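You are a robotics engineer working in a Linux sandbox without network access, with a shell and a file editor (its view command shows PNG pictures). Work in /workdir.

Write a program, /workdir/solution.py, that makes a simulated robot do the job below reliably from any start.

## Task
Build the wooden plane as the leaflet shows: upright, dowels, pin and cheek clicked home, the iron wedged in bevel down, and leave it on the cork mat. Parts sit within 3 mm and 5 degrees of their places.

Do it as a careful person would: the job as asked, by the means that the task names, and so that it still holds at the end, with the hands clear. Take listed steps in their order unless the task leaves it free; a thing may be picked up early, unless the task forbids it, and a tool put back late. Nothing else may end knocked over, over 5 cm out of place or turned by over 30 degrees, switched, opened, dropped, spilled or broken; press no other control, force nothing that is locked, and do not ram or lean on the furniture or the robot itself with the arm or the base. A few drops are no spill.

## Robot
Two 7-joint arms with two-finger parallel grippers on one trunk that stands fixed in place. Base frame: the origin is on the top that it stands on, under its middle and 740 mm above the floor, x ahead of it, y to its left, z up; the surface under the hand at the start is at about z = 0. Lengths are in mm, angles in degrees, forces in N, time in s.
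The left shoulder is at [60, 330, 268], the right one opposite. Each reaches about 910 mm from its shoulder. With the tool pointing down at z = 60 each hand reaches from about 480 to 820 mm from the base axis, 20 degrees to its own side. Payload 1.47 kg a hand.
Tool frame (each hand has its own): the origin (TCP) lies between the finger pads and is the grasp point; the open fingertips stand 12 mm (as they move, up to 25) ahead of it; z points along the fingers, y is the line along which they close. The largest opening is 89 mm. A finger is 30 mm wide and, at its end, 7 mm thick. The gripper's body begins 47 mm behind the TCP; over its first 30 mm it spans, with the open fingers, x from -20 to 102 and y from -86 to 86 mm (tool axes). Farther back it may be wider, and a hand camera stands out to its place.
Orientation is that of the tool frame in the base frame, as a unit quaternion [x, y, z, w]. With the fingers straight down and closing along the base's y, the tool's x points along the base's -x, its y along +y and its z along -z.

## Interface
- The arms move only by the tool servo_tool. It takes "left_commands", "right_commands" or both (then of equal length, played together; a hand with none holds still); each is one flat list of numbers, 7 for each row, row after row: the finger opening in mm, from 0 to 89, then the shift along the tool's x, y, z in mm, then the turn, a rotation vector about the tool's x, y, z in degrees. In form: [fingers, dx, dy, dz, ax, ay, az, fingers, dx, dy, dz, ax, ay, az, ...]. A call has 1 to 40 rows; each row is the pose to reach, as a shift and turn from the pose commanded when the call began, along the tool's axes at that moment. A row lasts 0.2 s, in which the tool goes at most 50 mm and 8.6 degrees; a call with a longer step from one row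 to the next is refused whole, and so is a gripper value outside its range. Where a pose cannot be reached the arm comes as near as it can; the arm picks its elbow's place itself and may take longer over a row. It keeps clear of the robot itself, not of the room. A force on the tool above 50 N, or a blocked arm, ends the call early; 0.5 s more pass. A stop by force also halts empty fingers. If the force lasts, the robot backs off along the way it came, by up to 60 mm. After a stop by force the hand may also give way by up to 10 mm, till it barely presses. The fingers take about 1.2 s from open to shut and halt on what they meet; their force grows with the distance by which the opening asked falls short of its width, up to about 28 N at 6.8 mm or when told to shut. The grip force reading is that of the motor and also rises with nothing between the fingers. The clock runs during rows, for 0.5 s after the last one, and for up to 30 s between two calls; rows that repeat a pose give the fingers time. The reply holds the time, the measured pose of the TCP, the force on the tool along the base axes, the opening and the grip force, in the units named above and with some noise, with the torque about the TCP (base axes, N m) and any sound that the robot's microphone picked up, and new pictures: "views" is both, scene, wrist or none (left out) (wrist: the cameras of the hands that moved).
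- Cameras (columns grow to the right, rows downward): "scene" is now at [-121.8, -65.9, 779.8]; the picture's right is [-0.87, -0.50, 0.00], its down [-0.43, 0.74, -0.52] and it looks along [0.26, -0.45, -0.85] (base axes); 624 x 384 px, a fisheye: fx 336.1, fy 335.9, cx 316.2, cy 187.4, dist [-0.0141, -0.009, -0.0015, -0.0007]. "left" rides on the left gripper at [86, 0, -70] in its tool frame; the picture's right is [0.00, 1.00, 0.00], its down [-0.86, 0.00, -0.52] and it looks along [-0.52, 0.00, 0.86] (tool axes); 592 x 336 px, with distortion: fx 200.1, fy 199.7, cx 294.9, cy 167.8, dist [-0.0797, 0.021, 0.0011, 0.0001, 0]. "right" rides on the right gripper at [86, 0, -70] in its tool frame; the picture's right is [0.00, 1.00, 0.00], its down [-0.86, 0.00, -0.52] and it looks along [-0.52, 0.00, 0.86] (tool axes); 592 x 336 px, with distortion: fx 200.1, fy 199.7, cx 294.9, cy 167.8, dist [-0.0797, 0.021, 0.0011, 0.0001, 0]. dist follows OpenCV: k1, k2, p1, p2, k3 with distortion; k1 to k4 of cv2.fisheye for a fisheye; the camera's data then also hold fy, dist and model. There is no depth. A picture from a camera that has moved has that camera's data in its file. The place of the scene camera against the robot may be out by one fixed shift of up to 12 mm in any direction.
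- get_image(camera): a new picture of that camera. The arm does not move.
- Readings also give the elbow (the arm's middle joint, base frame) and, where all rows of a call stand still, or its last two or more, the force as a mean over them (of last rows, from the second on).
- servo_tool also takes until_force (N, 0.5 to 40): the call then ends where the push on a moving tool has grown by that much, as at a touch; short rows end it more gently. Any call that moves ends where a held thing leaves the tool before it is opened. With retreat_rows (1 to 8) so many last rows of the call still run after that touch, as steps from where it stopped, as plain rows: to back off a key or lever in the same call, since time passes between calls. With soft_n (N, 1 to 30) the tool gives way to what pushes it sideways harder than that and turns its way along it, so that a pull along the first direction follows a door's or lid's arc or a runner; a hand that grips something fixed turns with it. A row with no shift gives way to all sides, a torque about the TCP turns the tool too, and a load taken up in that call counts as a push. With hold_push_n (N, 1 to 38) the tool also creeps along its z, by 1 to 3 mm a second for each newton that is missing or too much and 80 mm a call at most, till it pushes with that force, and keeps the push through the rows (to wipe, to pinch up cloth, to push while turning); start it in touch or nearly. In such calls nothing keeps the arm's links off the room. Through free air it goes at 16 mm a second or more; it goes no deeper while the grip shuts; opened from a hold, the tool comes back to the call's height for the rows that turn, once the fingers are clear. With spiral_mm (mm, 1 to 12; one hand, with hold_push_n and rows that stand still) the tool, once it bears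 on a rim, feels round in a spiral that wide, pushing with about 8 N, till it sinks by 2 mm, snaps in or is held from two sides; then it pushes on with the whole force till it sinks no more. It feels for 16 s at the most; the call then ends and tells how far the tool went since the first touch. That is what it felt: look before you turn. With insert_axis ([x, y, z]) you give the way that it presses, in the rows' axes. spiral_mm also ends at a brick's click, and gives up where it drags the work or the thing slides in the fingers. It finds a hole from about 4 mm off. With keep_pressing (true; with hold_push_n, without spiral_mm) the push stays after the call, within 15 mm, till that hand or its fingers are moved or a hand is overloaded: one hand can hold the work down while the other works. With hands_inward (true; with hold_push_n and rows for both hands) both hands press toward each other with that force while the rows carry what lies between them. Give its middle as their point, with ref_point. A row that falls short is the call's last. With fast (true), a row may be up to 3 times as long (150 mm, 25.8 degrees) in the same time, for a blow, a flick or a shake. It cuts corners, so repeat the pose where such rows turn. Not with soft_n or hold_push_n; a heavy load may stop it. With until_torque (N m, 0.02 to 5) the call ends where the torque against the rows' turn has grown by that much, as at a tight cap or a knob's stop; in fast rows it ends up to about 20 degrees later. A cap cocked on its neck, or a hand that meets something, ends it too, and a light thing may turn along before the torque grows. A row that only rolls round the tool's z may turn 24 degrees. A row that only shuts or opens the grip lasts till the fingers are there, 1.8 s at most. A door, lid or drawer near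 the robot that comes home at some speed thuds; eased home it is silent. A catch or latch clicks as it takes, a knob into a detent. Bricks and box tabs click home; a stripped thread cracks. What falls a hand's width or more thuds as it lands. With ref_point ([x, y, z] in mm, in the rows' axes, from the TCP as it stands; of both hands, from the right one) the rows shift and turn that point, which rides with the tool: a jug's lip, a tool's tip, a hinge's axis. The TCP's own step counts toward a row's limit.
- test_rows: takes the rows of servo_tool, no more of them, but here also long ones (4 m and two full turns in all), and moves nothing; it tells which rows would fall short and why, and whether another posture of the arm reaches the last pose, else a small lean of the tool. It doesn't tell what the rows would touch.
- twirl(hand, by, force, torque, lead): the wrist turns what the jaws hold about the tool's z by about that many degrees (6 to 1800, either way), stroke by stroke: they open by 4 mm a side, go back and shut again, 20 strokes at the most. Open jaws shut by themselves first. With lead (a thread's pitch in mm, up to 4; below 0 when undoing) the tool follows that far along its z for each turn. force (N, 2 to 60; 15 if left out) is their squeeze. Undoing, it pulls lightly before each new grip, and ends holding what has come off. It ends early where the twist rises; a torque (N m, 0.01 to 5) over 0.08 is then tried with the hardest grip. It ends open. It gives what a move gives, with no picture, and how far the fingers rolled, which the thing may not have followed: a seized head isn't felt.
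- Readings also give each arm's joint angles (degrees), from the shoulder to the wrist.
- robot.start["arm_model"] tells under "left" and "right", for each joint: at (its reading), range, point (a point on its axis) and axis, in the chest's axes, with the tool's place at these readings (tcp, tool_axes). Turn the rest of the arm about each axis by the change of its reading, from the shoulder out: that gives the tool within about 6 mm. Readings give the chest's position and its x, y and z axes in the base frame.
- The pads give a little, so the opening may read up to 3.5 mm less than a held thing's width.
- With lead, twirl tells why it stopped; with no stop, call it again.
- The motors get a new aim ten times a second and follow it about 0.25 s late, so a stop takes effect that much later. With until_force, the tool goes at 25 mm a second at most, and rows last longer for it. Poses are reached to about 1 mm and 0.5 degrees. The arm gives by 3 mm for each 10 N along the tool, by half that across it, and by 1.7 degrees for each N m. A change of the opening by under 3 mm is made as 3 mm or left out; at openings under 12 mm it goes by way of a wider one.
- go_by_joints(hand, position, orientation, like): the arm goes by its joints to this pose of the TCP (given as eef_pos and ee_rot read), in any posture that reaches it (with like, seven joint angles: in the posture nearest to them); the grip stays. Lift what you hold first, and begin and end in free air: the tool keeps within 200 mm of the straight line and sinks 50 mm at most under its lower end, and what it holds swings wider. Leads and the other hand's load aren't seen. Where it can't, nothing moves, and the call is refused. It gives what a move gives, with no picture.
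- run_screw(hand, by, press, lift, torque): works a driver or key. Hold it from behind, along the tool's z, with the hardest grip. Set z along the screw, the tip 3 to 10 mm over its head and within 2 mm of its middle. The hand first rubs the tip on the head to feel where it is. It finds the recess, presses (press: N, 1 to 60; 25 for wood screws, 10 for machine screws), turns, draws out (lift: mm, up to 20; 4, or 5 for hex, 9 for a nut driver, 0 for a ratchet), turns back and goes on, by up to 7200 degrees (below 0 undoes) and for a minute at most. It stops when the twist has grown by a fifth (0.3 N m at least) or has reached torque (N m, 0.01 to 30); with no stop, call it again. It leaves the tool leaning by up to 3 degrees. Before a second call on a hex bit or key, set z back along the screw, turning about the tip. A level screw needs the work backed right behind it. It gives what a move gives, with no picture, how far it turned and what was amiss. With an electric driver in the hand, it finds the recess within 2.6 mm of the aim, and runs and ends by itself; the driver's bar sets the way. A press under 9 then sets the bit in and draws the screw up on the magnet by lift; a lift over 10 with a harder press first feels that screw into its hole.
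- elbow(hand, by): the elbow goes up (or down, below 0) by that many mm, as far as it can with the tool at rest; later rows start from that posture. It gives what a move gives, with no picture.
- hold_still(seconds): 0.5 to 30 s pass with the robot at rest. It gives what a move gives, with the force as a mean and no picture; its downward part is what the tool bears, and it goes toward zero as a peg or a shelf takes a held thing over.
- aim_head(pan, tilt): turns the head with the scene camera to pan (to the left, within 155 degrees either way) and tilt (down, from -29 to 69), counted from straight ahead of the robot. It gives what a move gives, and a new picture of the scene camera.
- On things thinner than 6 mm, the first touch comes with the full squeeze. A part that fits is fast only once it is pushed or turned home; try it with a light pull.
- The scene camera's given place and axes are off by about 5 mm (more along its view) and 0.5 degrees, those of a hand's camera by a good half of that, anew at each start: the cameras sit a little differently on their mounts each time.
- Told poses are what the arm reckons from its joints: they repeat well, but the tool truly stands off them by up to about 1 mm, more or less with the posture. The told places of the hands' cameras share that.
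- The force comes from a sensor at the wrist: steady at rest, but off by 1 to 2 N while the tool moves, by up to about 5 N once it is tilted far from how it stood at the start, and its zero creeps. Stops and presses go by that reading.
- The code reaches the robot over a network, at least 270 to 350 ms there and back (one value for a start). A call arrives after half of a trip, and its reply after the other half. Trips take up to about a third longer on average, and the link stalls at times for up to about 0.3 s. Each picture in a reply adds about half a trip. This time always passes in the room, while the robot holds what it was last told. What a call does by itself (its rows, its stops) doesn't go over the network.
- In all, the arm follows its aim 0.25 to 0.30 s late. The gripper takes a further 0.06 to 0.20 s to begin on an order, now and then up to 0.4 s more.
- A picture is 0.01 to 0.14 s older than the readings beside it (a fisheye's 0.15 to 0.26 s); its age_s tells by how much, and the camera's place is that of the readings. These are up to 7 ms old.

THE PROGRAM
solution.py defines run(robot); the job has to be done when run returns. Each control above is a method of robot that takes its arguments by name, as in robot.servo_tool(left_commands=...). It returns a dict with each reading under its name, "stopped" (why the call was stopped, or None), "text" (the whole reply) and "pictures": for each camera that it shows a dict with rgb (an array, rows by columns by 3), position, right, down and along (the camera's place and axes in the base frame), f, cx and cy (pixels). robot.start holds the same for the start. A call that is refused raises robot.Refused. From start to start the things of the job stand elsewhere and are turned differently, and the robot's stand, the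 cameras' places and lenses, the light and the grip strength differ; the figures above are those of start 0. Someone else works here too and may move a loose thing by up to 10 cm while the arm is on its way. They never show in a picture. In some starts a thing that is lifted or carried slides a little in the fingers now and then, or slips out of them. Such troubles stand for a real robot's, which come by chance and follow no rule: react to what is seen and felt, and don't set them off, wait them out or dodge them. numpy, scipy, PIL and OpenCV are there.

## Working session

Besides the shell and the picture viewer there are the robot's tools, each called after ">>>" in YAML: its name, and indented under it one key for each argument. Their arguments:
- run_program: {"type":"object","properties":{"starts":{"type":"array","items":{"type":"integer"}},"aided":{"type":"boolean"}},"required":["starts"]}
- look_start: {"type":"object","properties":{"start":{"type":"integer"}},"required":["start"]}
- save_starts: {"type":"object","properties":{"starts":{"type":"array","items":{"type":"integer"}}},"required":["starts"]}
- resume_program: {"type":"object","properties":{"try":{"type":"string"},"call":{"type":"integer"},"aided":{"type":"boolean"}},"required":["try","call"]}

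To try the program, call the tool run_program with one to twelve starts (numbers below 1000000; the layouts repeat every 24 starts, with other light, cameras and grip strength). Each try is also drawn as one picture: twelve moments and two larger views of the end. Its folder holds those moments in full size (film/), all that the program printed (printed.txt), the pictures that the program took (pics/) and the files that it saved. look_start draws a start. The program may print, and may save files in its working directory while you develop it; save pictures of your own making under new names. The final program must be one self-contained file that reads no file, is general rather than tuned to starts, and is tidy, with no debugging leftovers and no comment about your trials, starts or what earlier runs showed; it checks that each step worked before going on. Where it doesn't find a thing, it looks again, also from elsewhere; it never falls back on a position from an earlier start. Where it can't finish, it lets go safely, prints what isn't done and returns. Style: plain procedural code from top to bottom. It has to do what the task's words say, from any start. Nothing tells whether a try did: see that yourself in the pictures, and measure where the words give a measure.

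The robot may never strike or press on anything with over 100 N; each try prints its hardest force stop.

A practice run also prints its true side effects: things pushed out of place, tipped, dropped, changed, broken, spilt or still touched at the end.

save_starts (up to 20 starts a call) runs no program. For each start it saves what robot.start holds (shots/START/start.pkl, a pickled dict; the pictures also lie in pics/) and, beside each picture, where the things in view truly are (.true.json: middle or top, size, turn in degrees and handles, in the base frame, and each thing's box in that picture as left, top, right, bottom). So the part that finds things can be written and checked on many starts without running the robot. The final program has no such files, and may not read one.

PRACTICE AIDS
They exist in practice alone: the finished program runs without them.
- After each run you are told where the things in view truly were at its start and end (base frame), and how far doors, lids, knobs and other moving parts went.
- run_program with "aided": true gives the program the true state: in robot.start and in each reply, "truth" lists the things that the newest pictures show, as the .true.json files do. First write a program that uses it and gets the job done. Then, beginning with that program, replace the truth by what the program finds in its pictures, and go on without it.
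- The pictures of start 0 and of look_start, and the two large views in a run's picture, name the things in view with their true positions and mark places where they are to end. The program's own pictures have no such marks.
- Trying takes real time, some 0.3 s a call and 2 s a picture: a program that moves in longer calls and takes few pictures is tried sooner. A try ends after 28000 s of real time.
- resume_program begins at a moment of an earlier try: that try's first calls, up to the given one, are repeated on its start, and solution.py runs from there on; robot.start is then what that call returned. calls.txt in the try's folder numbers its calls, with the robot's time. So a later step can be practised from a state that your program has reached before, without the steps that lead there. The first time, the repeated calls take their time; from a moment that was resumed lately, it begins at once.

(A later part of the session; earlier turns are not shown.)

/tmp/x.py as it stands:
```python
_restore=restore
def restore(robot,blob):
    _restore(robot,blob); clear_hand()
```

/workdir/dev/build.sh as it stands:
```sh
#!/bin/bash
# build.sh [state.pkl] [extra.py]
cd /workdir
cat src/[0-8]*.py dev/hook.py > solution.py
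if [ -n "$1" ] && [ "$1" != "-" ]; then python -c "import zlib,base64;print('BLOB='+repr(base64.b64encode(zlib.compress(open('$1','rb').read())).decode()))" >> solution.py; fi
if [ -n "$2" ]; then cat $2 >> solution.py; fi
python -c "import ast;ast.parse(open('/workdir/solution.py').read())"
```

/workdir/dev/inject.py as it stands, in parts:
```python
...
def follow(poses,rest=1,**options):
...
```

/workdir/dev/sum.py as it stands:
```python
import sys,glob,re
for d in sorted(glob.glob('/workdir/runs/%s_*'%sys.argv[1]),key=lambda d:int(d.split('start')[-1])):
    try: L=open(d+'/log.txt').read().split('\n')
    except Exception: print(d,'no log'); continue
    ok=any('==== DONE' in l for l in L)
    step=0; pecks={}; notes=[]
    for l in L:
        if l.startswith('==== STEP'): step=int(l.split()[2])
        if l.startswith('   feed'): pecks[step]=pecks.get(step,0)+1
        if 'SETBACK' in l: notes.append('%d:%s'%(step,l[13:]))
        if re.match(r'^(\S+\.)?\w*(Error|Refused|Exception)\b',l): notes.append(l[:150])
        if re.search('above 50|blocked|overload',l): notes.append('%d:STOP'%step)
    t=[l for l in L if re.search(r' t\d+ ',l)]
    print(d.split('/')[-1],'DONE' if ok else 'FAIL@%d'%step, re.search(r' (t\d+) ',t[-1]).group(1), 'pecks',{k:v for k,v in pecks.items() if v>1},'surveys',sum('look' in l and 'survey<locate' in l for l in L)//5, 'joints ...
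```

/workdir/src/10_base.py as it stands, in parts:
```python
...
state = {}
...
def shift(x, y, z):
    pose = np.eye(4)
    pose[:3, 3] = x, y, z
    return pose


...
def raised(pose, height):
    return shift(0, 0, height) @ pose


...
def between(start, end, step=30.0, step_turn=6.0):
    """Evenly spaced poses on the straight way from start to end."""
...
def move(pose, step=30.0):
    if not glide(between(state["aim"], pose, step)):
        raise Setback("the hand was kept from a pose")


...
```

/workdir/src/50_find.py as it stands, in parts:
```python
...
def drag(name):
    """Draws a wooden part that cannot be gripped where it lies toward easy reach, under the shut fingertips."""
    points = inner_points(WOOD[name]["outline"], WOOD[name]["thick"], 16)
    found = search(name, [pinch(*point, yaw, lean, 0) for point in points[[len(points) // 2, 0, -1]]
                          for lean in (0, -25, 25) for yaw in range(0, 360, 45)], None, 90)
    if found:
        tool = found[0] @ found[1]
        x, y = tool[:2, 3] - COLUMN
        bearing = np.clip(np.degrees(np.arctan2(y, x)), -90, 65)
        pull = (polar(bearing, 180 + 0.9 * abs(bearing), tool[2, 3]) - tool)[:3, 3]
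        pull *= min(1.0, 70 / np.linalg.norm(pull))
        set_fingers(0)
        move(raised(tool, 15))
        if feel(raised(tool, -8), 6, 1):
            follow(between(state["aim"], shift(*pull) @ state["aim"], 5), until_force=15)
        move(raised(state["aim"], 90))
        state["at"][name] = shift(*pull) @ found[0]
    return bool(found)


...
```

```bash
cd /workdir && grep -E "====|CHECK|drive|found|drag|ALL|seat" runs/041_start10/log.txt | grep -v "^== dump" | cut -c1-170 | head -90
```

```text
==== STEP 7 fit the heel block
   look 44 search<drag
   found heel [ 85.33 -58.32   0.  ] -79.82 ERR [0.29 1.18] 0.2
   look 45 search<drag
   found heel [ 84.96 -58.41   0.  ] -79.68 ERR [-0.17  1.14] 0.3
217 set_fingers<drag<locate  t425 [114.6, 1.1, 157.2] F [-0.1, 0.5, 0.0] w 0.0 q 97 -11 -29 140 17 63 49  
218 move<drag<locate  t427 [114.6, 1.2, 82.8] F [0.1, 0.3, 0.1] w 0.0 q 97 0 -28 144 26 53 39  
219 feel<drag<locate {'until_force': 6} t431 [114.0, 1.1, 68.4] F [0.0, 0.4, 0.4] w 0.0 q 97 1 -28 144 28 51 37 TOUCH 
220 drag<locate<fit_wood {'until_force': 15} t435 [140.2, -63.9, 68.4] F [-0.3, 0.6, 0.0] w 0.0 q 91 -7 -31 154 19 50 35  
221 move<drag<locate  t437 [140.8, -63.9, 158.5] F [-0.1, 0.5, 0.0] w 0.0 q 88 -22 -28 148 9 66 47  
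   found heel [ 85.19 -58.31   0.  ] -80.03 ERR [-0.69  1.12] -0.0
==== SETBACK the heel was not found within reach
   ALL heel block [105.0, -18.0, 20.0] yaw -80 tilt 0 z [0.0, 40.0] | dowel block [283.0, -108.0, 12.0] yaw -88 tilt 0 z [0.0, 24.0]
   look 70 search<drag
   found heel [ 85.53 -58.38   0.  ] -79.62 ERR [-0.65  1.19] 0.4
298 set_fingers<drag<locate  t570 [115.0, 1.4, 158.2] F [0.2, 0.2, 0.1] w 0.0 q 76 -10 -8 140 21 65 46  
299 move<drag<locate  t572 [114.6, 1.4, 82.9] F [0.1, 0.1, 0.4] w 0.0 q 76 0 -7 144 26 53 39  
300 feel<drag<locate {'until_force': 6} t576 [114.6, 1.2, 68.3] F [0.0, 0.3, 0.4] w 0.0 q 75 1 -6 144 28 50 37 TOUCH 
301 drag<locate<fit_wood {'until_force': 15} t580 [140.5, -63.2, 68.4] F [-0.2, 0.6, -0.2] w 0.0 q 70 -6 -10 153 23 51 33  
302 move<drag<locate  t582 [140.5, -64.4, 158.4] F [-0.3, 0.6, -0.2] w 0.0 q 67 -19 -8 148 17 68 41  
   found heel [ 85.   -58.69   0.  ] -80.27 ERR [-0.71  0.67] -0.3
==== SETBACK the heel was not found within reach
   ALL heel block [105.0, -18.0, 20.0] yaw -80 tilt 0 z [0.0, 40.0] | dowel block [283.0, -108.0, 12.0] yaw -88 tilt 0 z [0.0, 24.0]
   found heel [ 85.14 -58.39   0.  ] -80.26 ERR [-0.58  0.97] -0.3
   found body [ 235.81 -326.64    4.  ] -89.12 ERR [-0.19  0.76] -0.1
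   look 109 search<drag
   found heel [ 85.25 -58.69   0.  ] -80.11 ERR [-0.58  0.72] -0.1
426 set_fingers<drag<locate  t806 [104.6, -0.2, 154.0] F [0.2, 0.2, -0.1] w 0.0 q 27 -34 52 149 32 57 46  
427 move<drag<locate  t808 [104.5, -0.1, 79.8] F [0.0, 0.3, 0.1] w 0.0 q 20 -21 65 154 31 39 49  
428 move<drag<locate  t810 [106.3, -1.7, 78.6] F [-0.1, 0.5, 0.0] w 0.0 q 20 -21 65 154 31 39 48  
429 feel<drag<locate {'until_force': 6} t814 [106.2, -1.5, 64.3] F [0.1, 0.3, 0.4] w 0.0 q 17 -18 68 155 30 35 49 TOUCH 
430 drag<locate<fit_wood {'until_force': 15} t818 [137.1, -64.6, 64.7] F [0.1, 0.4, -0.3] w 0.0 q 27 -28 54 165 37 38 36  
431 move<drag<locate  t820 [137.0, -64.6, 154.4] F [0.3, 0.4, -0.3] w 0.0 q 31 -44 41 158 31 61 37  
   found heel [ 85.16 -58.66   0.  ] -80.15 ERR [-0.64  0.73] -0.2
==== SETBACK the heel was not found within reach
   ALL heel block [105.0, -18.0, 20.0] yaw -80 tilt 0 z [0.0, 40.0] | toe block [28.0, -119.0, 20.0] yaw -86 tilt 0 z [0.0, 40.0]
   look 134 search<drag
   found heel [ 85.56 -58.59   0.  ] -79.99 ERR [-0.35  0.86] 0.0
523 set_fingers<drag<locate  t978 [115.2, -0.4, 157.6] F [0.1, 0.5, -0.1] w 0.0 q 33 -12 33 140 29 68 39  
524 move<drag<locate  t980 [115.5, -0.3, 83.1] F [0.0, 0.8, 0.1] w 0.0 q 33 -1 35 144 27 53 38  
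525 feel<drag<locate {'until_force': 6} t984 [115.8, -0.4, 68.5] F [0.1, 0.6, 0.6] w 0.0 q 33 1 35 145 26 50 38 TOUCH 
526 drag<locate<fit_wood {'until_force': 15} t988 [140.9, -65.2, 68.2] F [0.0, 0.6, 0.0] w 0.0 q 29 -7 31 153 28 53 28  
527 move<drag<locate  t990 [141.4, -65.5, 159.0] F [0.2, 0.6, 0.0] w 0.0 q 29 -22 27 147 28 73 30  
   found heel [ 85.02 -58.94   0.  ] -80.24 ERR [-0.71  0.43] -0.2
==== SETBACK the heel was not found within reach
   ALL heel block [105.0, -18.0, 20.0] yaw -80 tilt 0 z [0.0, 40.0] | toe block [28.0, -119.0, 20.0] yaw -86 tilt 0 z [0.0, 40.0]
   look 159 search<drag
   found heel [ 85.43 -58.97   0.  ] -79.89 ERR [-0.56  0.51] 0.1
613 set_fingers<drag<locate  t1136 [115.4, -0.1, 157.7] F [-0.1, 0.5, -0.3] w 0.0 q 22 -14 43 139 31 70 37  
614 move<drag<locate  t1138 [115.4, 0.3, 83.1] F [-0.2, 0.4, -0.3] w 0.0 q 21 -1 46 144 27 53 38  
615 feel<drag<locate {'until_force': 6} t1142 [115.3, -0.5, 68.4] F [0.0, 0.5, 0.4] w 0.0 q 22 1 46 145 26 50 38 TOUCH 
616 drag<locate<fit_wood {'until_force': 15} t1146 [141.2, -65.6, 68.3] F [-0.1, 0.6, -0.3] w 0.0 q 19 -8 41 153 30 54 26  
617 move<drag<locate  t1148 [140.7, -65.2, 158.6] F [0.0, 0.5, -0.2] w 0.0 q 20 -24 35 147 31 75 27  
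   found heel [ 84.87 -58.95   0.  ] -80.11 ERR [-0.96  0.46] -0.1
   found heel [ 85.27 -58.39   0.  ] -80.16 ERR [-0.52  1.  ] -0.2
   found body [ 236.18 -326.73    4.  ] -89.13 ERR [0.18 0.66] -0.1
   look 185 search<drag
   found heel [ 85.14 -58.93   0.  ] -80.06 ERR [-0.72  0.5 ] -0.1
703 set_fingers<drag<locate  t1301 [105.2, -1.1, 153.6] F [0.0, 0.8, -0.2] w 0.0 q 28 -34 51 149 31 57 47  
704 move<drag<locate  t1303 [104.9, -2.0, 79.7] F [0.2, 0.7, -0.1] w 0.0 q 22 -21 63 154 31 39 49  
705 feel<drag<locate {'until_force': 6} t1307 [105.3, -2.0, 64.5] F [0.0, 0.9, 0.2] w 0.0 q 19 -17 67 155 29 34 51 TOUCH 
706 drag<locate<fit_wood {'until_force': 15} t1311 [136.1, -64.8, 64.2] F [0.1, 0.5, -0.3] w 0.0 q 29 -27 53 165 37 37 37  
707 move<drag<locate  t1313 [136.4, -64.7, 154.2] F [0.1, 0.5, -0.1] w 0.0 q 32 -44 40 158 31 61 38  
   found heel [ 85.   -58.91   0.  ] -80.24 ERR [-0.74  0.45] -0.2
   found heel [ 85.36 -58.72   0.  ] -80.31 ERR [-0.32  0.62] -0.3
   seat -0.1
   CHECK heel 1.00 0.95
==== STEP 8 fit the toe block
771 go_by_joints REFUSED it found no way there; nothing moved
   found toe [ -3.2  -59.62   0.  ] -85.54 ERR [-0.49  0.09] 0.5
   found body [ 235.68 -326.81    4.  ] -88.88 ERR [-0.33  0.7 ] 0.1
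   found toe [ -3.09 -59.63   0.  ] -85.55 ERR [-0.4   0.07] 0.5
   seat 0.2
   CHECK toe 1.00 0.95
==== STEP 9 put on the walnut cheek
   found walnut [ -18.15 -574.05    0.  ] -77.86 ERR [-0.73  0.42] 0.1
   found body [ 236.28 -326.84    4.  ] -88.42 ERR [-0.73 -0.12] 0.6
   found walnut [ -18.09 -573.96    0.  ] -77.86 ERR [-0.67  0.51] 0.1
   seat -1.7
   CHECK walnut 1.00 0.83
==== STEP 10 click the walnut cheek home
==== STEP 11 roll the body upright
   found body [ 236.93 -328.23    4.  ] -88.47 ERR [-0.08  0.46] 0.5
==== STEP 12 set the body square on the mat
   found upright [ 199.24 -329.12    4.  ] -88.13 ERR [-0.28  0.68] -0.1
   found upright [ 253.08 -329.3     4.  ] -89.74 ERR [-0.42  0.81] 0.3
==== STEP 13 put in the iron
   found upright [ 253.16 -329.57    4.  ] -89.69 ERR [-0.34  0.56] 0.3
   found iron [ 329.93 -570.23   16.  ] -103.76 ERR [-1.07 -0.23] 0.2
898 feel<drive_home<fit_blade {'until_force': 5} t1680 [252.9, -290.9, 97.4] F [1.1, 2.0, 2.7] w 38.2 q 7 -48 -33 178 4 53 71  
```

```bash
cd /workdir && awk '/==== STEP 13/{f=1} f' runs/041_start10/log.txt | grep -E "====|CHECK|drive [0-9-]|WATCH|feed" | cut -c1-250; python - <<'EOF'
p='/workdir/src/50_find.py'; s=open(p).read()
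s=s.replace('''            follow(between(state["aim"], shift(*pull) @ state["aim"], 5), until_force=15)
''','''            follow([state["aim"]] * 8 + between(state["aim"], shift(*pull) @ state["aim"], 4), hold_push_n=7)
''').replace('''        move(raised(state["aim"], 90))
        state["at"][name]''','''        move(raised(state["tool"], 90))
        state["at"][name]''')
open(p,'w').write(s)
EOF
echo "LAST=7" >> /tmp/x.py; dev/build.sh /tmp/s.pkl /tmp/x.py
```

```text
==== STEP 13 put in the iron
   WATCH thick plane iron [253.0, -257.0, 104.0] rel [  0.2 -20.6 -50.6] yaw -89 tilt 45 z [58.0, 149.0]
894 feel<feed<fit_blade {'until_force': 5} t1664 [252.7, -241.7, 149.0] F [-0.1, 0.6, -1.1] w 38.2 q 14 -60 -23 176 10 60 86  
895 move<feed<fit_blade  t1665 [253.5, -240.3, 150.6] F [0.2, 0.6, -1.2] w 38.2 q 14 -60 -23 176 11 61 87  
896 feel<feed<fit_blade {'until_force': 5} t1668 [253.2, -246.9, 143.8] F [0.1, 0.7, -1.0] w 38.2 q 13 -59 -24 177 10 60 85  
   feed [0. 0. 0.] depth 4.9
   CHECK iron [1.82 0.56 0.  ] 0.72
   WATCH 
==== STEP 14 drive in the wedge
   WATCH plane wedge [253.0, -274.0, 97.0] rel [  0.3  -6.  -33.7] yaw -90 tilt 51 z [56.0, 138.0]
922 feel<feed<fit_blade {'until_force': 5} t1724 [253.3, -273.9, 125.2] F [-0.2, 0.7, -0.1] w 38.2 q 28 -80 -79 173 -34 68 -80  
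923 move<feed<fit_blade  t1726 [252.7, -272.5, 126.5] F [-0.1, 0.7, -0.4] w 38.2 q 28 -80 -79 173 -33 68 -80  
924 feel<feed<fit_blade {'until_force': 5} t1729 [253.1, -279.4, 120.4] F [-0.3, 0.6, 0.1] w 38.2 q 28 -79 -81 172 -35 68 -81  
   feed [0. 0. 0.] depth 5.2
   drive -2.7 sunk -2.7 F 4.1
   drive -1.5 sunk -1.6 F 3.8
   drive -0.2 sunk -1.1 F 5.0
   drive 1.0 sunk -0.2 F 3.8
   drive 2.3 sunk 0.3 F 8.6
   drive 3.5 sunk 0.3 F 9.8
   drive 4.8 sunk 0.4 F 13.6
   drive 6.0 sunk 0.4 F 17.4
   drive 7.3 sunk 0.5 F 21.6
   drive 8.5 sunk 0.5 F 25.6
   drive 9.8 sunk 0.6 F 28.8
   CHECK wedge [ 3.61 -0.35 -0.  ] 0.78
   WATCH 
==== DONE
```

>>> resume_program:
  try: "032_start10"
  call: 170
  aided: true

```text
start 10: the program ran to its end; ended at 516 s after 90 calls; force stops 0; side effects: none; picture: runs/042_start10/film.png
truly, at the start (base frame, mm): cork mat top [165.0, -330.0, 4.0], turned -90.0 degrees; cherry plane cheek middle [182.0, -325.0, 9.0], turned -104.0 degrees; heel block middle [180.0, -80.0, 20.0], turned -77.0 degrees; toe block middle [28.0, -119.0, 20.0], turned -86.0 degrees; thick plane iron middle [331.0, -570.0, 18.0], turned -104.0 degrees; plane wedge middle [263.0, -554.0, 21.0], turned -104.0 degrees; plane dowel middle [282.0, -40.0, 36.0], turned -88.0 degrees; plane dowel middle [283.0, -74.0, 36.0], turned -88.0 degrees; plane dowel middle [286.0, -142.0, 36.0], turned -88.0 degrees; plane dowel middle [287.0, -176.0, 36.0], turned -88.0 degrees; brass cross pin middle [285.0, -108.0, 36.0], turned -88.0 degrees; walnut plane cheek middle [8.0, -569.0, 5.0], turned -78.0 degrees; wooden plane leaflet middle [465.0, -246.0, 133.0], turned -98.0 degrees; ribbed rest middle [297.0, -562.0, 8.0], turned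 -104.0 degrees; dowel block middle [285.0, -108.0, 12.0], turned -88.0 degrees; raised panel middle [225.0, 108.0, 9.0], turned -90.0 degrees
truly, at the end (base frame, mm): cork mat top [165.0, -330.0, 4.0], turned -90.0 degrees; cherry plane cheek middle [263.0, -325.0, 9.0], turned -89.0 degrees; heel block middle [262.0, -287.0, 33.0], turned -88.0 degrees; toe block middle [28.0, -119.0, 20.0], turned -86.0 degrees; thick plane iron middle [331.0, -570.0, 18.0], turned -104.0 degrees; plane wedge middle [263.0, -554.0, 21.0], turned -104.0 degrees; plane dowel middle [259.0, -253.0, 35.0], turned -89.0 degrees; plane dowel middle [252.0, -299.0, 35.0], turned -89.0 degrees; plane dowel middle [252.0, -379.0, 35.0], turned -89.0 degrees; plane dowel middle [269.0, -401.0, 35.0], turned -89.0 degrees; brass cross pin middle [272.0, -332.0, 35.0], turned -103.0 degrees; walnut plane cheek middle [8.0, -569.0, 5.0], turned -78.0 degrees; wooden plane leaflet middle [465.0, -246.0, 133.0], turned -98.0 degrees; dowel block middle [283.0, -108.0, 12.0], turned -88.0 degrees; ribbed rest middle [297.0, -562.0, 8.0], turned -104.0 degrees; panelled door leaflet middle [479.0, 420.0, 133.0], turned -90.0 degrees
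```

```bash
cd /workdir && grep -E "====|CHECK|drive|found|drag|ALL|seat" runs/042_start10/log.txt | grep -v "^== dump" | cut -c1-190 | head -30
```

```text
==== STEP 7 fit the heel block
   look 45 search<drag
   found heel [ 84.89 -58.48   0.  ] -79.88 ERR [-0.1   1.01] 0.1
   look 46 search<drag
   found heel [ 85.18 -58.4    0.  ] -79.69 ERR [0.05 1.15] 0.3
223 set_fingers<drag<locate  t439 [115.0, 0.9, 157.6] F [-0.1, 0.4, -0.1] w 0.0 q 108 -13 -40 140 14 63 52  
224 move<drag<locate  t440 [114.2, 1.4, 83.0] F [-0.1, 0.5, 0.0] w 0.0 q 109 0 -40 144 26 53 39  
225 feel<drag<locate {'until_force': 6} t445 [114.7, 1.8, 68.5] F [0.0, 0.5, 0.0] w 0.0 q 109 2 -40 144 29 51 36 TOUCH 
226 drag<locate<fit_wood {'hold_push_n': 7} t451 [140.4, -61.5, 68.3] F [-0.8, 0.4, 11.1] w 0.0 q 102 -8 -42 154 17 49 37  
227 move<drag<locate  t453 [138.2, -62.2, 153.9] F [0.1, 0.5, -0.2] w 0.0 q 95 -23 -34 149 7 65 50  
228 move<drag<locate  t454 [140.2, -60.7, 158.6] F [0.0, 0.3, -0.2] w 0.0 q 97 -24 -36 148 6 65 51  
   found heel [ 109.36 -121.24    0.  ] -80.84 ERR [-0.95  0.92] 0.2
   found body [ 235.82 -326.82    4.  ] -88.96 ERR [-0.19  0.65] 0.0
   found heel [ 109.28 -121.39    0.  ] -80.87 ERR [-1.    0.76] 0.1
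   seat 0.2
   CHECK heel 1.00 0.92
==== DONE
```

```bash
cd /workdir && dev/build.sh
```

```text
(no output)
```

>>> run_program:
  starts: [24,25,26,27,28,29,30,31,32,33,34,35]
  aided: true

```text
start 24: the program ran to its end; ended at 719 s after 368 calls; force stops 0; side effects: none; picture: runs/043_start24/film.png
truly, at the start (base frame, mm): cork mat top [165.0, -330.0, 4.0], turned -90.0 degrees; cherry plane cheek middle [193.0, -329.0, 9.0], turned -100.0 degrees; heel block middle [172.0, -112.0, 20.0], turned -115.0 degrees; toe block middle [80.0, -119.0, 20.0], turned -89.0 degrees; thick plane iron middle [243.0, -558.0, 18.0], turned -104.0 degrees; plane wedge middle [175.0, -542.0, 21.0], turned -104.0 degrees; plane dowel middle [280.0, -42.0, 36.0], turned -89.0 degrees; plane dowel middle [280.0, -76.0, 36.0], turned -89.0 degrees; plane dowel middle [281.0, -144.0, 36.0], turned -89.0 degrees; plane dowel middle [281.0, -178.0, 36.0], turned -89.0 degrees; brass cross pin middle [280.0, -110.0, 36.0], turned -89.0 degrees; walnut plane cheek middle [22.0, -527.0, 5.0], turned -72.0 degrees; dowel block middle [280.0, -110.0, 12.0], turned -89.0 degrees; wooden plane leaflet middle [440.0, -332.0, 133.0], turned -97.0 degrees; ribbed rest middle [209.0, -550.0, 8.0], turned -104.0 degrees; raised panel middle [225.0, 108.0, 9.0], turned -90.0 degrees
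truly, at the end (base frame, mm): cork mat top [165.0, -330.0, 4.0], turned -90.0 degrees; cherry plane cheek middle [278.0, -333.0, 30.0], turned -91.0 degrees; heel block middle [254.0, -295.0, 30.0], turned -91.0 degrees; toe block middle [253.0, -394.0, 30.0], turned -91.0 degrees; thick plane iron middle [253.0, -312.0, 47.0], turned -91.0 degrees; plane wedge middle [253.0, -320.0, 50.0], turned -91.0 degrees; plane dowel middle [252.0, -260.0, 28.0], turned -91.0 degrees; plane dowel middle [252.0, -306.0, 20.0], turned -91.0 degrees; plane dowel middle [251.0, -386.0, 18.0], turned -91.0 degrees; plane dowel middle [251.0, -408.0, 34.0], turned -91.0 degrees; brass cross pin middle [252.0, -339.0, 39.0], turned -90.0 degrees; walnut plane cheek middle [229.0, -332.0, 30.0], turned -91.0 degrees; wooden plane leaflet middle [440.0, -332.0, 133.0], turned -97.0 degrees; dowel block middle [280.0, -110.0, 12.0], turned -89.0 degrees; ribbed rest middle [205.0, -549.0, 8.0], turned -104.0 degrees; panelled door leaflet middle [479.0, 420.0, 133.0], turned -90.0 degrees

start 25: the program ran to its end; ended at 760 s after 399 calls; force stops 0; side effects: none; picture: runs/043_start25/film.png
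truly, at the start (base frame, mm): cork mat top [165.0, -330.0, 4.0], turned -90.0 degrees; cherry plane cheek middle [222.0, -339.0, 9.0], turned -90.0 degrees; heel block middle [200.0, -125.0, 20.0], turned -85.0 degrees; toe block middle [5.0, -156.0, 20.0], turned -73.0 degrees; thick plane iron middle [313.0, -581.0, 18.0], turned -104.0 degrees; plane wedge middle [245.0, -564.0, 21.0], turned -104.0 degrees; plane dowel middle [273.0, -31.0, 36.0], turned -86.0 degrees; plane dowel middle [276.0, -65.0, 36.0], turned -86.0 degrees; plane dowel middle [281.0, -133.0, 36.0], turned -86.0 degrees; plane dowel middle [283.0, -167.0, 36.0], turned -86.0 degrees; brass cross pin middle [278.0, -99.0, 36.0], turned -86.0 degrees; walnut plane cheek middle [113.0, -615.0, 5.0], turned -87.0 degrees; wooden plane leaflet middle [455.0, -259.0, 133.0], turned -100.0 degrees; dowel block middle [278.0, -99.0, 12.0], turned -86.0 degrees; ribbed rest middle [279.0, -573.0, 8.0], turned -104.0 degrees; raised panel middle [225.0, 108.0, 9.0], turned -90.0 degrees
truly, at the end (base frame, mm): cork mat top [165.0, -330.0, 4.0], turned -90.0 degrees; cherry plane cheek middle [280.0, -332.0, 30.0], turned -90.0 degrees; heel block middle [256.0, -295.0, 30.0], turned -90.0 degrees; toe block middle [256.0, -394.0, 30.0], turned -90.0 degrees; thick plane iron middle [256.0, -312.0, 47.0], turned -90.0 degrees; plane wedge middle [256.0, -319.0, 50.0], turned -91.0 degrees; plane dowel middle [254.0, -260.0, 28.0], turned -90.0 degrees; plane dowel middle [254.0, -306.0, 20.0], turned -90.0 degrees; plane dowel middle [254.0, -386.0, 18.0], turned -90.0 degrees; plane dowel middle [254.0, -408.0, 34.0], turned -90.0 degrees; brass cross pin middle [254.0, -339.0, 39.0],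 turned -90.0 degrees; walnut plane cheek middle [231.0, -332.0, 30.0], turned -90.0 degrees; wooden plane leaflet middle [455.0, -259.0, 133.0], turned -100.0 degrees; dowel block middle [278.0, -99.0, 12.0], turned -86.0 degrees; ribbed rest middle [279.0, -573.0, 8.0], turned -104.0 degrees; panelled door leaflet middle [479.0, 420.0, 133.0], turned -90.0 degrees

start 26: the program ran to its end; ended at 1300 s after 611 calls; force stops 0; side effects: none; picture: runs/043_start26/film.png
truly, at the start (base frame, mm): cork mat top [165.0, -330.0, 4.0], turned -90.0 degrees; cherry plane cheek middle [210.0, -329.0, 9.0], turned -94.0 degrees; heel block middle [191.0, -115.0, 20.0], turned -82.0 degrees; toe block middle [53.0, -147.0, 20.0], turned -92.0 degrees; thick plane iron middle [255.0, -586.0, 18.0], turned -90.0 degrees; plane wedge middle [185.0, -586.0, 21.0], turned -90.0 degrees; plane dowel middle [288.0, -26.0, 36.0], turned -97.0 degrees; plane dowel middle [284.0, -59.0, 36.0], turned -97.0 degrees; plane dowel middle [275.0, -127.0, 36.0], turned -97.0 degrees; plane dowel middle [270.0, -160.0, 36.0], turned -97.0 degrees; brass cross pin middle [279.0, -93.0, 36.0], turned -97.0 degrees; walnut plane cheek middle [73.0, -600.0, 5.0], turned -80.0 degrees; wooden plane leaflet middle [508.0, -321.0, 133.0], turned -94.0 degrees; ribbed rest middle [220.0, -586.0, 8.0], turned -90.0 degrees; dowel block middle [279.0, -93.0, 12.0], turned -97.0 degrees; raised panel middle [225.0, 108.0, 9.0], turned -90.0 degrees
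truly, at the end (base frame, mm): cork mat top [165.0, -330.0, 4.0], turned -90.0 degrees; cherry plane cheek middle [274.0, -334.0, 30.0], turned -89.0 degrees; heel block middle [248.0, -297.0, 30.0], turned -89.0 degrees; toe block middle [251.0, -396.0, 30.0], turned -89.0 degrees; thick plane iron middle [248.0, -314.0, 47.0], turned -89.0 degrees; plane wedge middle [249.0, -322.0, 50.0], turned -88.0 degrees; brass cross pin middle [248.0, -342.0, 39.0], turned -89.0 degrees; walnut plane cheek middle [225.0, -335.0, 30.0], turned -89.0 degrees; wooden plane leaflet middle [508.0, -321.0, 133.0], turned -94.0 degrees; dowel block middle [280.0, -87.0, 12.0], turned -97.0 degrees; ribbed rest middle [220.0, -586.0, 8.0], turned -90.0 degrees; panelled door leaflet middle [479.0, 420.0, 133.0], turned -90.0 degrees; raised panel middle [225.0, 200.0, 9.0], turned -90.0 degrees; raised panel middle [225.0, 108.0, 9.0], turned -90.0 degrees

start 27: the program ran to its end; ended at 804 s after 437 calls; force stops 0; side effects: none; picture: runs/043_start27/film.png
truly, at the start (base frame, mm): cork mat top [165.0, -330.0, 4.0], turned -90.0 degrees; cherry plane cheek middle [184.0, -338.0, 9.0], turned -82.0 degrees; heel block middle [149.0, -89.0, 20.0], turned -97.0 degrees; toe block middle [37.0, -136.0, 20.0], turned -85.0 degrees; thick plane iron middle [263.0, -568.0, 18.0], turned -116.0 degrees; plane wedge middle [200.0, -537.0, 21.0], turned -116.0 degrees; plane dowel middle [330.0, -11.0, 36.0], turned -104.0 degrees; plane dowel middle [322.0, -44.0, 36.0], turned -104.0 degrees; plane dowel middle [305.0, -110.0, 36.0], turned -104.0 degrees; plane dowel middle [297.0, -143.0, 36.0], turned -104.0 degrees; brass cross pin middle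 [313.0, -77.0, 36.0], turned -104.0 degrees; walnut plane cheek middle [62.0, -617.0, 5.0], turned -71.0 degrees; dowel block middle [313.0, -77.0, 12.0], turned -104.0 degrees; ribbed rest middle [232.0, -552.0, 8.0], turned -116.0 degrees; raised panel middle [225.0, 108.0, 9.0], turned -90.0 degrees; wooden plane leaflet middle [499.0, -374.0, 133.0], turned -94.0 degrees
truly, at the end (base frame, mm): cork mat top [165.0, -330.0, 4.0], turned -90.0 degrees; cherry plane cheek middle [274.0, -341.0, 30.0], turned -91.0 degrees; heel block middle [251.0, -302.0, 30.0], turned -91.0 degrees; toe block middle [248.0, -401.0, 30.0], turned -91.0 degrees; thick plane iron middle [250.0, -320.0, 46.0], turned -91.0 degrees; plane wedge middle [250.0, -326.0, 51.0], turned -91.0 degrees; plane dowel middle [250.0, -268.0, 28.0], turned -91.0 degrees; plane dowel middle [249.0, -314.0, 20.0], turned -91.0 degrees; plane dowel middle [247.0, -394.0, 18.0], turned -91.0 degrees; plane dowel middle [247.0, -416.0, 34.0], turned -91.0 degrees; brass cross pin middle [248.0, -347.0, 39.0], turned -91.0 degrees; walnut plane cheek middle [225.0, -340.0, 30.0], turned -91.0 degrees; wooden plane leaflet middle [499.0, -374.0, 133.0], turned -94.0 degrees; ribbed rest middle [232.0, -552.0, 8.0], turned -116.0 degrees; dowel block middle [313.0, -77.0, 12.0], turned -104.0 degrees; panelled door leaflet middle [479.0, 420.0, 133.0], turned -90.0 degrees

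start 28: the program ran to its end; ended at 768 s after 396 calls; force stops 0; side effects: none; picture: runs/043_start28/film.png
truly, at the start (base frame, mm): cork mat top [165.0, -330.0, 4.0], turned -90.0 degrees; cherry plane cheek middle [223.0, -336.0, 9.0], turned -91.0 degrees; heel block middle [142.0, -94.0, 20.0], turned -83.0 degrees; toe block middle [56.0, -136.0, 20.0], turned -64.0 degrees; thick plane iron middle [246.0, -566.0, 18.0], turned -72.0 degrees; plane wedge middle [180.0, -588.0, 21.0], turned -72.0 degrees; plane dowel middle [289.0, -50.0, 36.0], turned -67.0 degrees; plane dowel middle [302.0, -81.0, 36.0], turned -67.0 degrees; plane dowel middle [329.0, -144.0, 36.0], turned -67.0 degrees; plane dowel middle [342.0, -175.0, 36.0], turned -67.0 degrees; brass cross pin middle [316.0, -112.0, 36.0], turned -67.0 degrees; walnut plane cheek middle [0.0, -573.0, 5.0], turned -94.0 degrees; ribbed rest middle [213.0, -577.0, 8.0], turned -72.0 degrees; dowel block middle [316.0, -112.0, 12.0], turned -67.0 degrees; raised panel middle [225.0, 108.0, 9.0], turned -90.0 degrees; raised panel middle [225.0, 200.0, 9.0], turned -90.0 degrees
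truly, at the end (base frame, mm): cork mat top [165.0, -330.0, 4.0], turned -90.0 degrees; cherry plane cheek middle [280.0, -336.0, 30.0], turned -89.0 degrees; heel block middle [254.0, -298.0, 30.0], turned -89.0 degrees; toe block middle [257.0, -397.0, 30.0], turned -89.0 degrees; thick plane iron middle [255.0, -316.0, 47.0], turned -89.0 degrees; plane wedge middle [255.0, -323.0, 50.0], turned -89.0 degrees; plane dowel middle [252.0, -264.0, 28.0], turned -89.0 degrees; plane dowel middle [253.0, -310.0, 20.0], turned -89.0 degrees; plane dowel middle [255.0, -390.0, 18.0], turned -89.0 degrees; plane dowel middle [255.0, -412.0, 34.0], turned -89.0 degrees; brass cross pin middle [254.0, -343.0, 39.0], turned -89.0 degrees; walnut plane cheek middle [230.0, -337.0, 30.0], turned -89.0 degrees; wooden plane leaflet middle [454.0, -451.0, 133.0], turned -77.0 degrees; dowel block middle [314.0, -113.0, 12.0], turned -67.0 degrees; ribbed rest middle [213.0, -577.0, 8.0], turned -72.0 degrees; panelled door leaflet middle [479.0, 420.0, 133.0], turned -90.0 degrees

start 29: the program ran to its end; ended at 789 s after 409 calls; force stops 0; side effects: none; picture: runs/043_start29/film.png
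truly, at the start (base frame, mm): cork mat top [165.0, -330.0, 4.0], turned -90.0 degrees; cherry plane cheek middle [186.0, -332.0, 9.0], turned -89.0 degrees; heel block middle [151.0, -114.0, 20.0], turned -91.0 degrees; toe block middle [45.0, -136.0, 20.0], turned -76.0 degrees; thick plane iron middle [239.0, -528.0, 18.0], turned -76.0 degrees; plane wedge middle [171.0, -545.0, 21.0], turned -76.0 degrees; plane dowel middle [232.0, -82.0, 36.0], turned -83.0 degrees; plane dowel middle [236.0, -116.0, 36.0], turned -83.0 degrees; brass cross pin middle [228.0, -48.0, 36.0], turned -83.0 degrees; walnut plane cheek middle [35.0, -552.0, 5.0], turned -66.0 degrees; ribbed rest middle [205.0, -537.0, 8.0], turned -76.0 degrees; dowel block middle [228.0, -48.0, 12.0], turned -83.0 degrees; raised panel middle [225.0, 108.0, 9.0], turned -90.0 degrees; wooden plane leaflet middle [468.0, -403.0, 133.0], turned -102.0 degrees; raised panel middle [225.0, 200.0, 9.0], turned -90.0 degrees
truly, at the end (base frame, mm): cork mat top [165.0, -330.0, 4.0], turned -90.0 degrees; cherry plane cheek middle [278.0, -336.0, 30.0], turned -91.0 degrees; heel block middle [254.0, -297.0, 30.0], turned -91.0 degrees; toe block middle [253.0, -397.0, 30.0], turned -91.0 degrees; thick plane iron middle [255.0, -315.0, 47.0], turned -91.0 degrees; plane wedge middle [254.0, -323.0, 50.0], turned -91.0 degrees; plane dowel middle [251.0, -389.0, 18.0], turned -91.0 degrees; plane dowel middle [251.0, -411.0, 34.0], turned -91.0 degrees; brass cross pin middle [252.0, -342.0, 39.0], turned -90.0 degrees; walnut plane cheek middle [229.0, -335.0, 30.0], turned -91.0 degrees; wooden plane leaflet middle [468.0, -403.0, 133.0], turned -102.0 degrees; ribbed rest middle [206.0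, -537.0, 8.0], turned -76.0 degrees; dowel block middle [223.0, -49.0, 12.0], turned -84.0 degrees; panelled door leaflet middle [479.0, 420.0, 133.0], turned -90.0 degrees; raised panel middle [225.0, 200.0, 9.0], turned -90.0 degrees; raised panel middle [225.0, 108.0, 9.0], turned -90.0 degrees

start 30: the program ran to its end; ended at 812 s after 411 calls; force stops 0; side effects: none; picture: runs/043_start30/film.png
truly, at the start (base frame, mm): cork mat top [165.0, -330.0, 4.0], turned -90.0 degrees; cherry plane cheek middle [208.0, -334.0, 9.0], turned -92.0 degrees; heel block middle [161.0, -96.0, 20.0], turned -88.0 degrees; toe block middle [14.0, -115.0, 20.0], turned -85.0 degrees; thick plane iron middle [263.0, -583.0, 18.0], turned -99.0 degrees; plane wedge middle [194.0, -572.0, 21.0], turned -99.0 degrees; plane dowel middle [231.0, -36.0, 36.0], turned -77.0 degrees; plane dowel middle [239.0, -69.0, 36.0], turned -77.0 degrees; plane dowel middle [254.0, -135.0, 36.0], turned -77.0 degrees; plane dowel middle [261.0, -168.0, 36.0], turned -77.0 degrees; brass cross pin middle [246.0, -102.0, 36.0], turned -77.0 degrees; walnut plane cheek middle [33.0, -604.0, 5.0], turned -91.0 degrees; ribbed rest middle [229.0, -578.0, 8.0], turned -99.0 degrees; dowel block middle [246.0, -102.0, 12.0], turned -77.0 degrees; raised panel middle [225.0, 108.0, 9.0], turned -90.0 degrees; wooden plane leaflet middle [438.0, -376.0, 133.0], turned -96.0 degrees
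truly, at the end (base frame, mm): cork mat top [165.0, -330.0, 4.0], turned -90.0 degrees; cherry plane cheek middle [278.0, -334.0, 30.0], turned -90.0 degrees; heel block middle [253.0, -296.0, 30.0], turned -90.0 degrees; toe block middle [254.0, -395.0, 30.0], turned -90.0 degrees; thick plane iron middle [254.0, -313.0, 47.0], turned -90.0 degrees; plane wedge middle [253.0, -320.0, 50.0], turned -89.0 degrees; brass cross pin middle [252.0, -340.0, 39.0], turned -90.0 degrees; walnut plane cheek middle [229.0, -334.0, 30.0], turned -90.0 degrees; wooden plane leaflet middle [438.0, -376.0, 133.0], turned -96.0 degrees; dowel block middle [245.0, -102.0, 12.0], turned -77.0 degrees; ribbed rest middle [229.0, -578.0, 8.0], turned -99.0 degrees; panelled door leaflet middle [479.0, 420.0, 133.0], turned -90.0 degrees; raised panel middle [225.0, 200.0, 9.0], turned -90.0 degrees; raised panel middle [225.0, 108.0, 9.0], turned -90.0 degrees

start 31: the program ran to its end; ended at 900 s after 499 calls; force stops 0; side effects: none; picture: runs/043_start31/film.png
truly, at the start (base frame, mm): cork mat top [165.0, -330.0, 4.0], turned -90.0 degrees; cherry plane cheek middle [224.0, -335.0, 9.0], turned -79.0 degrees; heel block middle [175.0, -120.0, 20.0], turned -105.0 degrees; toe block middle [63.0, -88.0, 20.0], turned -94.0 degrees; thick plane iron middle [277.0, -597.0, 18.0], turned -109.0 degrees; plane wedge middle [211.0, -575.0, 21.0], turned -109.0 degrees; plane dowel middle [271.0, -43.0, 36.0], turned -92.0 degrees; plane dowel middle [270.0, -77.0, 36.0], turned -92.0 degrees; plane dowel middle [268.0, -145.0, 36.0], turned -92.0 degrees; plane dowel middle [267.0, -179.0, 36.0], turned -92.0 degrees; brass cross pin middle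 [269.0, -111.0, 36.0], turned -92.0 degrees; walnut plane cheek middle [54.0, -595.0, 5.0], turned -99.0 degrees; wooden plane leaflet middle [451.0, -280.0, 133.0], turned -83.0 degrees; dowel block middle [269.0, -111.0, 12.0], turned -92.0 degrees; ribbed rest middle [244.0, -586.0, 8.0], turned -109.0 degrees; raised panel middle [225.0, 108.0, 9.0], turned -90.0 degrees
truly, at the end (base frame, mm): cork mat top [165.0, -330.0, 4.0], turned -90.0 degrees; cherry plane cheek middle [199.0, -334.0, 30.0], turned -86.0 degrees; heel block middle [172.0, -299.0, 30.0], turned -86.0 degrees; toe block middle [180.0, -397.0, 30.0], turned -86.0 degrees; thick plane iron middle [277.0, -597.0, 18.0], turned -109.0 degrees; plane wedge middle [211.0, -575.0, 21.0], turned -109.0 degrees; plane dowel middle [168.0, -264.0, 28.0], turned -86.0 degrees; plane dowel middle [171.0, -310.0, 20.0], turned -86.0 degrees; plane dowel middle [178.0, -390.0, 18.0], turned -86.0 degrees; plane dowel middle [179.0, -412.0, 34.0], turned 94.0 degrees; brass cross pin middle [174.0, -343.0, 39.0], turned -86.0 degrees; walnut plane cheek middle [150.0, -338.0, 30.0], turned -86.0 degrees; dowel block middle [267.0, -112.0, 12.0], turned -92.0 degrees; wooden plane leaflet middle [451.0, -280.0, 133.0], turned -83.0 degrees; turned door knob middle [65.0, 86.0, 32.0], turned -90.0 degrees; ribbed rest middle [244.0, -586.0, 8.0], turned -109.0 degrees

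start 32: the program ran to its end; ended at 850 s after 422 calls; force stops 0; side effects: none; picture: runs/043_start32/film.png
truly, at the start (base frame, mm): cork mat top [165.0, -330.0, 4.0], turned -90.0 degrees; cherry plane cheek middle [193.0, -333.0, 9.0], turned -82.0 degrees; heel block middle [184.0, -85.0, 20.0], turned -95.0 degrees; toe block middle [108.0, -130.0, 20.0], turned -85.0 degrees; thick plane iron middle [286.0, -522.0, 18.0], turned -90.0 degrees; plane wedge middle [216.0, -522.0, 21.0], turned -90.0 degrees; plane dowel middle [283.0, -51.0, 36.0], turned -97.0 degrees; plane dowel middle [279.0, -85.0, 36.0], turned -97.0 degrees; plane dowel middle [271.0, -152.0, 36.0], turned -97.0 degrees; plane dowel middle [267.0, -186.0, 36.0], turned -97.0 degrees; brass cross pin middle [275.0, -118.0, 36.0], turned -97.0 degrees; walnut plane cheek middle [98.0, -580.0, 5.0], turned -83.0 degrees; wooden plane leaflet middle [496.0, -277.0, 133.0], turned -86.0 degrees; dowel block middle [275.0, -118.0, 12.0], turned -97.0 degrees; ribbed rest middle [251.0, -522.0, 8.0], turned -90.0 degrees; raised panel middle [225.0, 108.0, 9.0], turned -90.0 degrees
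truly, at the end (base frame, mm): cork mat top [165.0, -330.0, 4.0], turned -90.0 degrees; cherry plane cheek middle [277.0, -331.0, 30.0], turned -89.0 degrees; heel block middle [251.0, -294.0, 30.0], turned -89.0 degrees; toe block middle [253.0, -393.0, 30.0], turned -89.0 degrees; thick plane iron middle [252.0, -311.0, 47.0], turned -89.0 degrees; plane wedge middle [252.0, -318.0, 50.0], turned -88.0 degrees; brass cross pin middle [251.0, -338.0, 39.0], turned -89.0 degrees; walnut plane cheek middle [228.0, -332.0, 30.0], turned -89.0 degrees; wooden plane leaflet middle [496.0, -277.0, 133.0], turned -86.0 degrees; ribbed rest middle [251.0, -522.0, 8.0], turned -90.0 degrees; dowel block middle [275.0, -119.0, 12.0], turned -97.0 degrees; panelled door leaflet middle [479.0, 420.0, 133.0], turned -90.0 degrees; raised panel middle [225.0, 200.0, 9.0], turned -90.0 degrees; raised panel middle [225.0, 108.0, 9.0], turned -90.0 degrees

start 33: the program ran to its end; ended at 778 s after 381 calls; force stops 0; side effects: none; picture: runs/043_start33/film.png
truly, at the start (base frame, mm): cork mat top [165.0, -330.0, 4.0], turned -90.0 degrees; cherry plane cheek middle [168.0, -338.0, 9.0], turned -98.0 degrees; heel block middle [171.0, -124.0, 20.0], turned -88.0 degrees; toe block middle [45.0, -143.0, 20.0], turned -98.0 degrees; plane dowel middle [277.0, -139.0, 36.0], turned -105.0 degrees; plane dowel middle [268.0, -172.0, 36.0], turned -105.0 degrees; brass cross pin middle [285.0, -106.0, 36.0], turned -105.0 degrees; walnut plane cheek middle [24.0, -581.0, 5.0], turned -75.0 degrees; wooden plane leaflet middle [464.0, -370.0, 133.0], turned -96.0 degrees; dowel block middle [285.0, -106.0, 12.0], turned -105.0 degrees; ribbed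 rest middle [199.0, -550.0, 8.0], turned -94.0 degrees; raised panel middle [225.0, 108.0, 9.0], turned -90.0 degrees; raised panel middle [225.0, 200.0, 9.0], turned -90.0 degrees
truly, at the end (base frame, mm): cork mat top [165.0, -330.0, 4.0], turned -90.0 degrees; cherry plane cheek middle [277.0, -339.0, 30.0], turned -90.0 degrees; heel block middle [253.0, -301.0, 30.0], turned -90.0 degrees; toe block middle [252.0, -400.0, 30.0], turned -90.0 degrees; thick plane iron middle [252.0, -319.0, 47.0], turned -90.0 degrees; plane wedge middle [253.0, -326.0, 50.0], turned -90.0 degrees; brass cross pin middle [251.0, -346.0, 39.0], turned -90.0 degrees; walnut plane cheek middle [228.0, -339.0, 30.0], turned -90.0 degrees; wooden plane leaflet middle [464.0, -370.0, 133.0], turned -96.0 degrees; dowel block middle [285.0, -107.0, 12.0], turned -105.0 degrees; ribbed rest middle [200.0, -551.0, 8.0], turned -94.0 degrees; panelled door leaflet middle [479.0, 420.0, 133.0], turned -90.0 degrees; raised panel middle [225.0, 200.0, 9.0], turned -90.0 degrees; raised panel middle [225.0, 108.0, 9.0], turned -90.0 degrees

start 34: the program ran to its end; ended at 1692 s after 781 calls; force stops 0; side effects: none; picture: runs/043_start34/film.png
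truly, at the start (base frame, mm): cork mat top [165.0, -330.0, 4.0], turned -90.0 degrees; cherry plane cheek middle [182.0, -325.0, 9.0], turned -104.0 degrees; heel block middle [180.0, -80.0, 20.0], turned -77.0 degrees; toe block middle [28.0, -119.0, 20.0], turned -86.0 degrees; thick plane iron middle [331.0, -570.0, 18.0], turned -104.0 degrees; plane wedge middle [263.0, -554.0, 21.0], turned -104.0 degrees; plane dowel middle [286.0, -142.0, 36.0], turned -88.0 degrees; plane dowel middle [287.0, -176.0, 36.0], turned -88.0 degrees; brass cross pin middle [285.0, -108.0, 36.0], turned -88.0 degrees; walnut plane cheek middle [8.0, -569.0, 5.0], turned -78.0 degrees; ribbed rest middle [297.0, -562.0, 8.0], turned -104.0 degrees; wooden plane leaflet middle [465.0, -246.0, 133.0], turned -98.0 degrees; dowel block middle [285.0, -108.0, 12.0], turned -88.0 degrees; raised panel middle [225.0, 108.0, 9.0], turned -90.0 degrees; raised panel middle [225.0, 200.0, 9.0], turned -90.0 degrees
truly, at the end (base frame, mm): cherry plane cheek middle [53.0, -71.0, 5.0], turned -112.0 degrees; heel block middle [68.0, -36.0, 29.0], turned -112.0 degrees; toe block middle [31.0, -128.0, 29.0], turned -113.0 degrees; thick plane iron middle [331.0, -570.0, 18.0], turned -104.0 degrees; plane wedge middle [263.0, -554.0, 21.0], turned -104.0 degrees; walnut plane cheek middle [8.0, -569.0, 5.0], turned -78.0 degrees; ribbed rest middle [297.0, -562.0, 8.0], turned -104.0 degrees; panelled door leaflet middle [479.0, 420.0, 133.0], turned -90.0 degrees; raised panel middle [225.0, 200.0, 9.0], turned -90.0 degrees; raised panel middle [225.0, 108.0, 9.0], turned -90.0 degrees

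start 35: the program ran to its end; ended at 694 s after 359 calls; force stops 0; side effects: none; picture: runs/043_start35/film.png
truly, at the start (base frame, mm): cork mat top [165.0, -330.0, 4.0], turned -90.0 degrees; cherry plane cheek middle [186.0, -331.0, 9.0], turned -88.0 degrees; heel block middle [166.0, -93.0, 20.0], turned -108.0 degrees; toe block middle [74.0, -80.0, 20.0], turned -77.0 degrees; thick plane iron middle [261.0, -550.0, 18.0], turned -87.0 degrees; plane wedge middle [191.0, -554.0, 21.0], turned -87.0 degrees; plane dowel middle [305.0, -45.0, 36.0], turned -94.0 degrees; plane dowel middle [303.0, -79.0, 36.0], turned -94.0 degrees; plane dowel middle [298.0, -147.0, 36.0], turned -94.0 degrees; plane dowel middle [296.0, -181.0, 36.0], turned -94.0 degrees; brass cross pin middle [301.0, -113.0, 36.0], turned -94.0 degrees; walnut plane cheek middle [57.0, -589.0, 5.0], turned -71.0 degrees; wooden plane leaflet middle [475.0, -302.0, 133.0], turned -98.0 degrees; dowel block middle [301.0, -113.0, 12.0], turned -94.0 degrees; ribbed rest middle [226.0, -552.0, 8.0], turned -87.0 degrees; raised panel middle [225.0, 108.0, 9.0], turned -90.0 degrees
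truly, at the end (base frame, mm): cork mat top [165.0, -330.0, 4.0], turned -90.0 degrees; cherry plane cheek middle [279.0, -332.0, 30.0], turned -90.0 degrees; heel block middle [254.0, -294.0, 30.0], turned -90.0 degrees; toe block middle [255.0, -393.0, 30.0], turned -90.0 degrees; thick plane iron middle [254.0, -312.0, 47.0], turned -90.0 degrees; plane wedge middle [255.0, -320.0, 49.0], turned -89.0 degrees; brass cross pin middle [253.0, -339.0, 39.0], turned -89.0 degrees; walnut plane cheek middle [230.0, -332.0, 30.0], turned -89.0 degrees; wooden plane leaflet middle [475.0, -302.0, 133.0], turned -98.0 degrees; dowel block middle [296.0, -112.0, 12.0], turned -94.0 degrees; ribbed rest middle [226.0, -552.0, 8.0], turned -87.0 degrees; panelled door leaflet middle [479.0, 420.0, 133.0], turned -90.0 degrees; raised panel middle [225.0, 200.0, 9.0], turned -90.0 degrees; raised panel middle [225.0, 108.0, 9.0], turned -90.0 degrees
```

```bash
cd /workdir; python dev/sum.py 043 | cut -c1-600
```

```text
043_start24 DONE t718 pecks {8: 3, 9: 5} surveys 0 joints 0 
043_start25 DONE t759 pecks {} surveys 0 joints 0 ['8:the fingers did not close on the part']
043_start26 DONE t1299 pecks {2: 42, 3: 4, 6: 5, 8: 3} surveys 0 joints 0 ['2:the part did not find its way in', '2:the part did not find its way in']
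043_start27 DONE t803 pecks {6: 3} surveys 0 joints 3 ['8:the part slipped out of the fingers', '8:the part slipped out of the fingers']
043_start28 DONE t767 pecks {} surveys 0 joints 3 ['8:the fingers did not close on the part']
043_start29 DONE t788 pecks {7: 7, 9: 2} surveys 0 joints 0 ['7:the fingers did not close on the part']
043_start30 DONE t812 pecks {2: 2, 5: 3} surveys 0 joints 0 ['13:the part slipped out of the fingers', '13:the part has slid in the fingers']
043_start31 FAIL@12 t897 pecks {2: 7} surveys 0 joints 0 ['11:the body did not roll onto its sole', '12:the upright was not found within reach', '12:the upright was not found within reach', '12:the upright was not found within reach', '12:the upright was not found within reach', '12:the upright was not found within reach']
043_start32 DONE t849 pecks {3: 6, 8: 4} surveys 0 joints 0 ['3:the part slipped out of the fingers']
043_start33 DONE t778 pecks {2: 3, 5: 2} surveys 0 joints 0 
043_start34 FAIL@8 t1689 pecks {4: 7, 5: 7, 8: 6} surveys 0 joints 7 ['8:it did not come down on its seat', '8:the toe was not found within reach', '8:the toe was not found within reach', '8:the toe was not found within reach', '8:the toe was not found within reach']
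043_start35 DONE t694 pecks {8: 2, 9: 3} surveys 0 joints 0 
```

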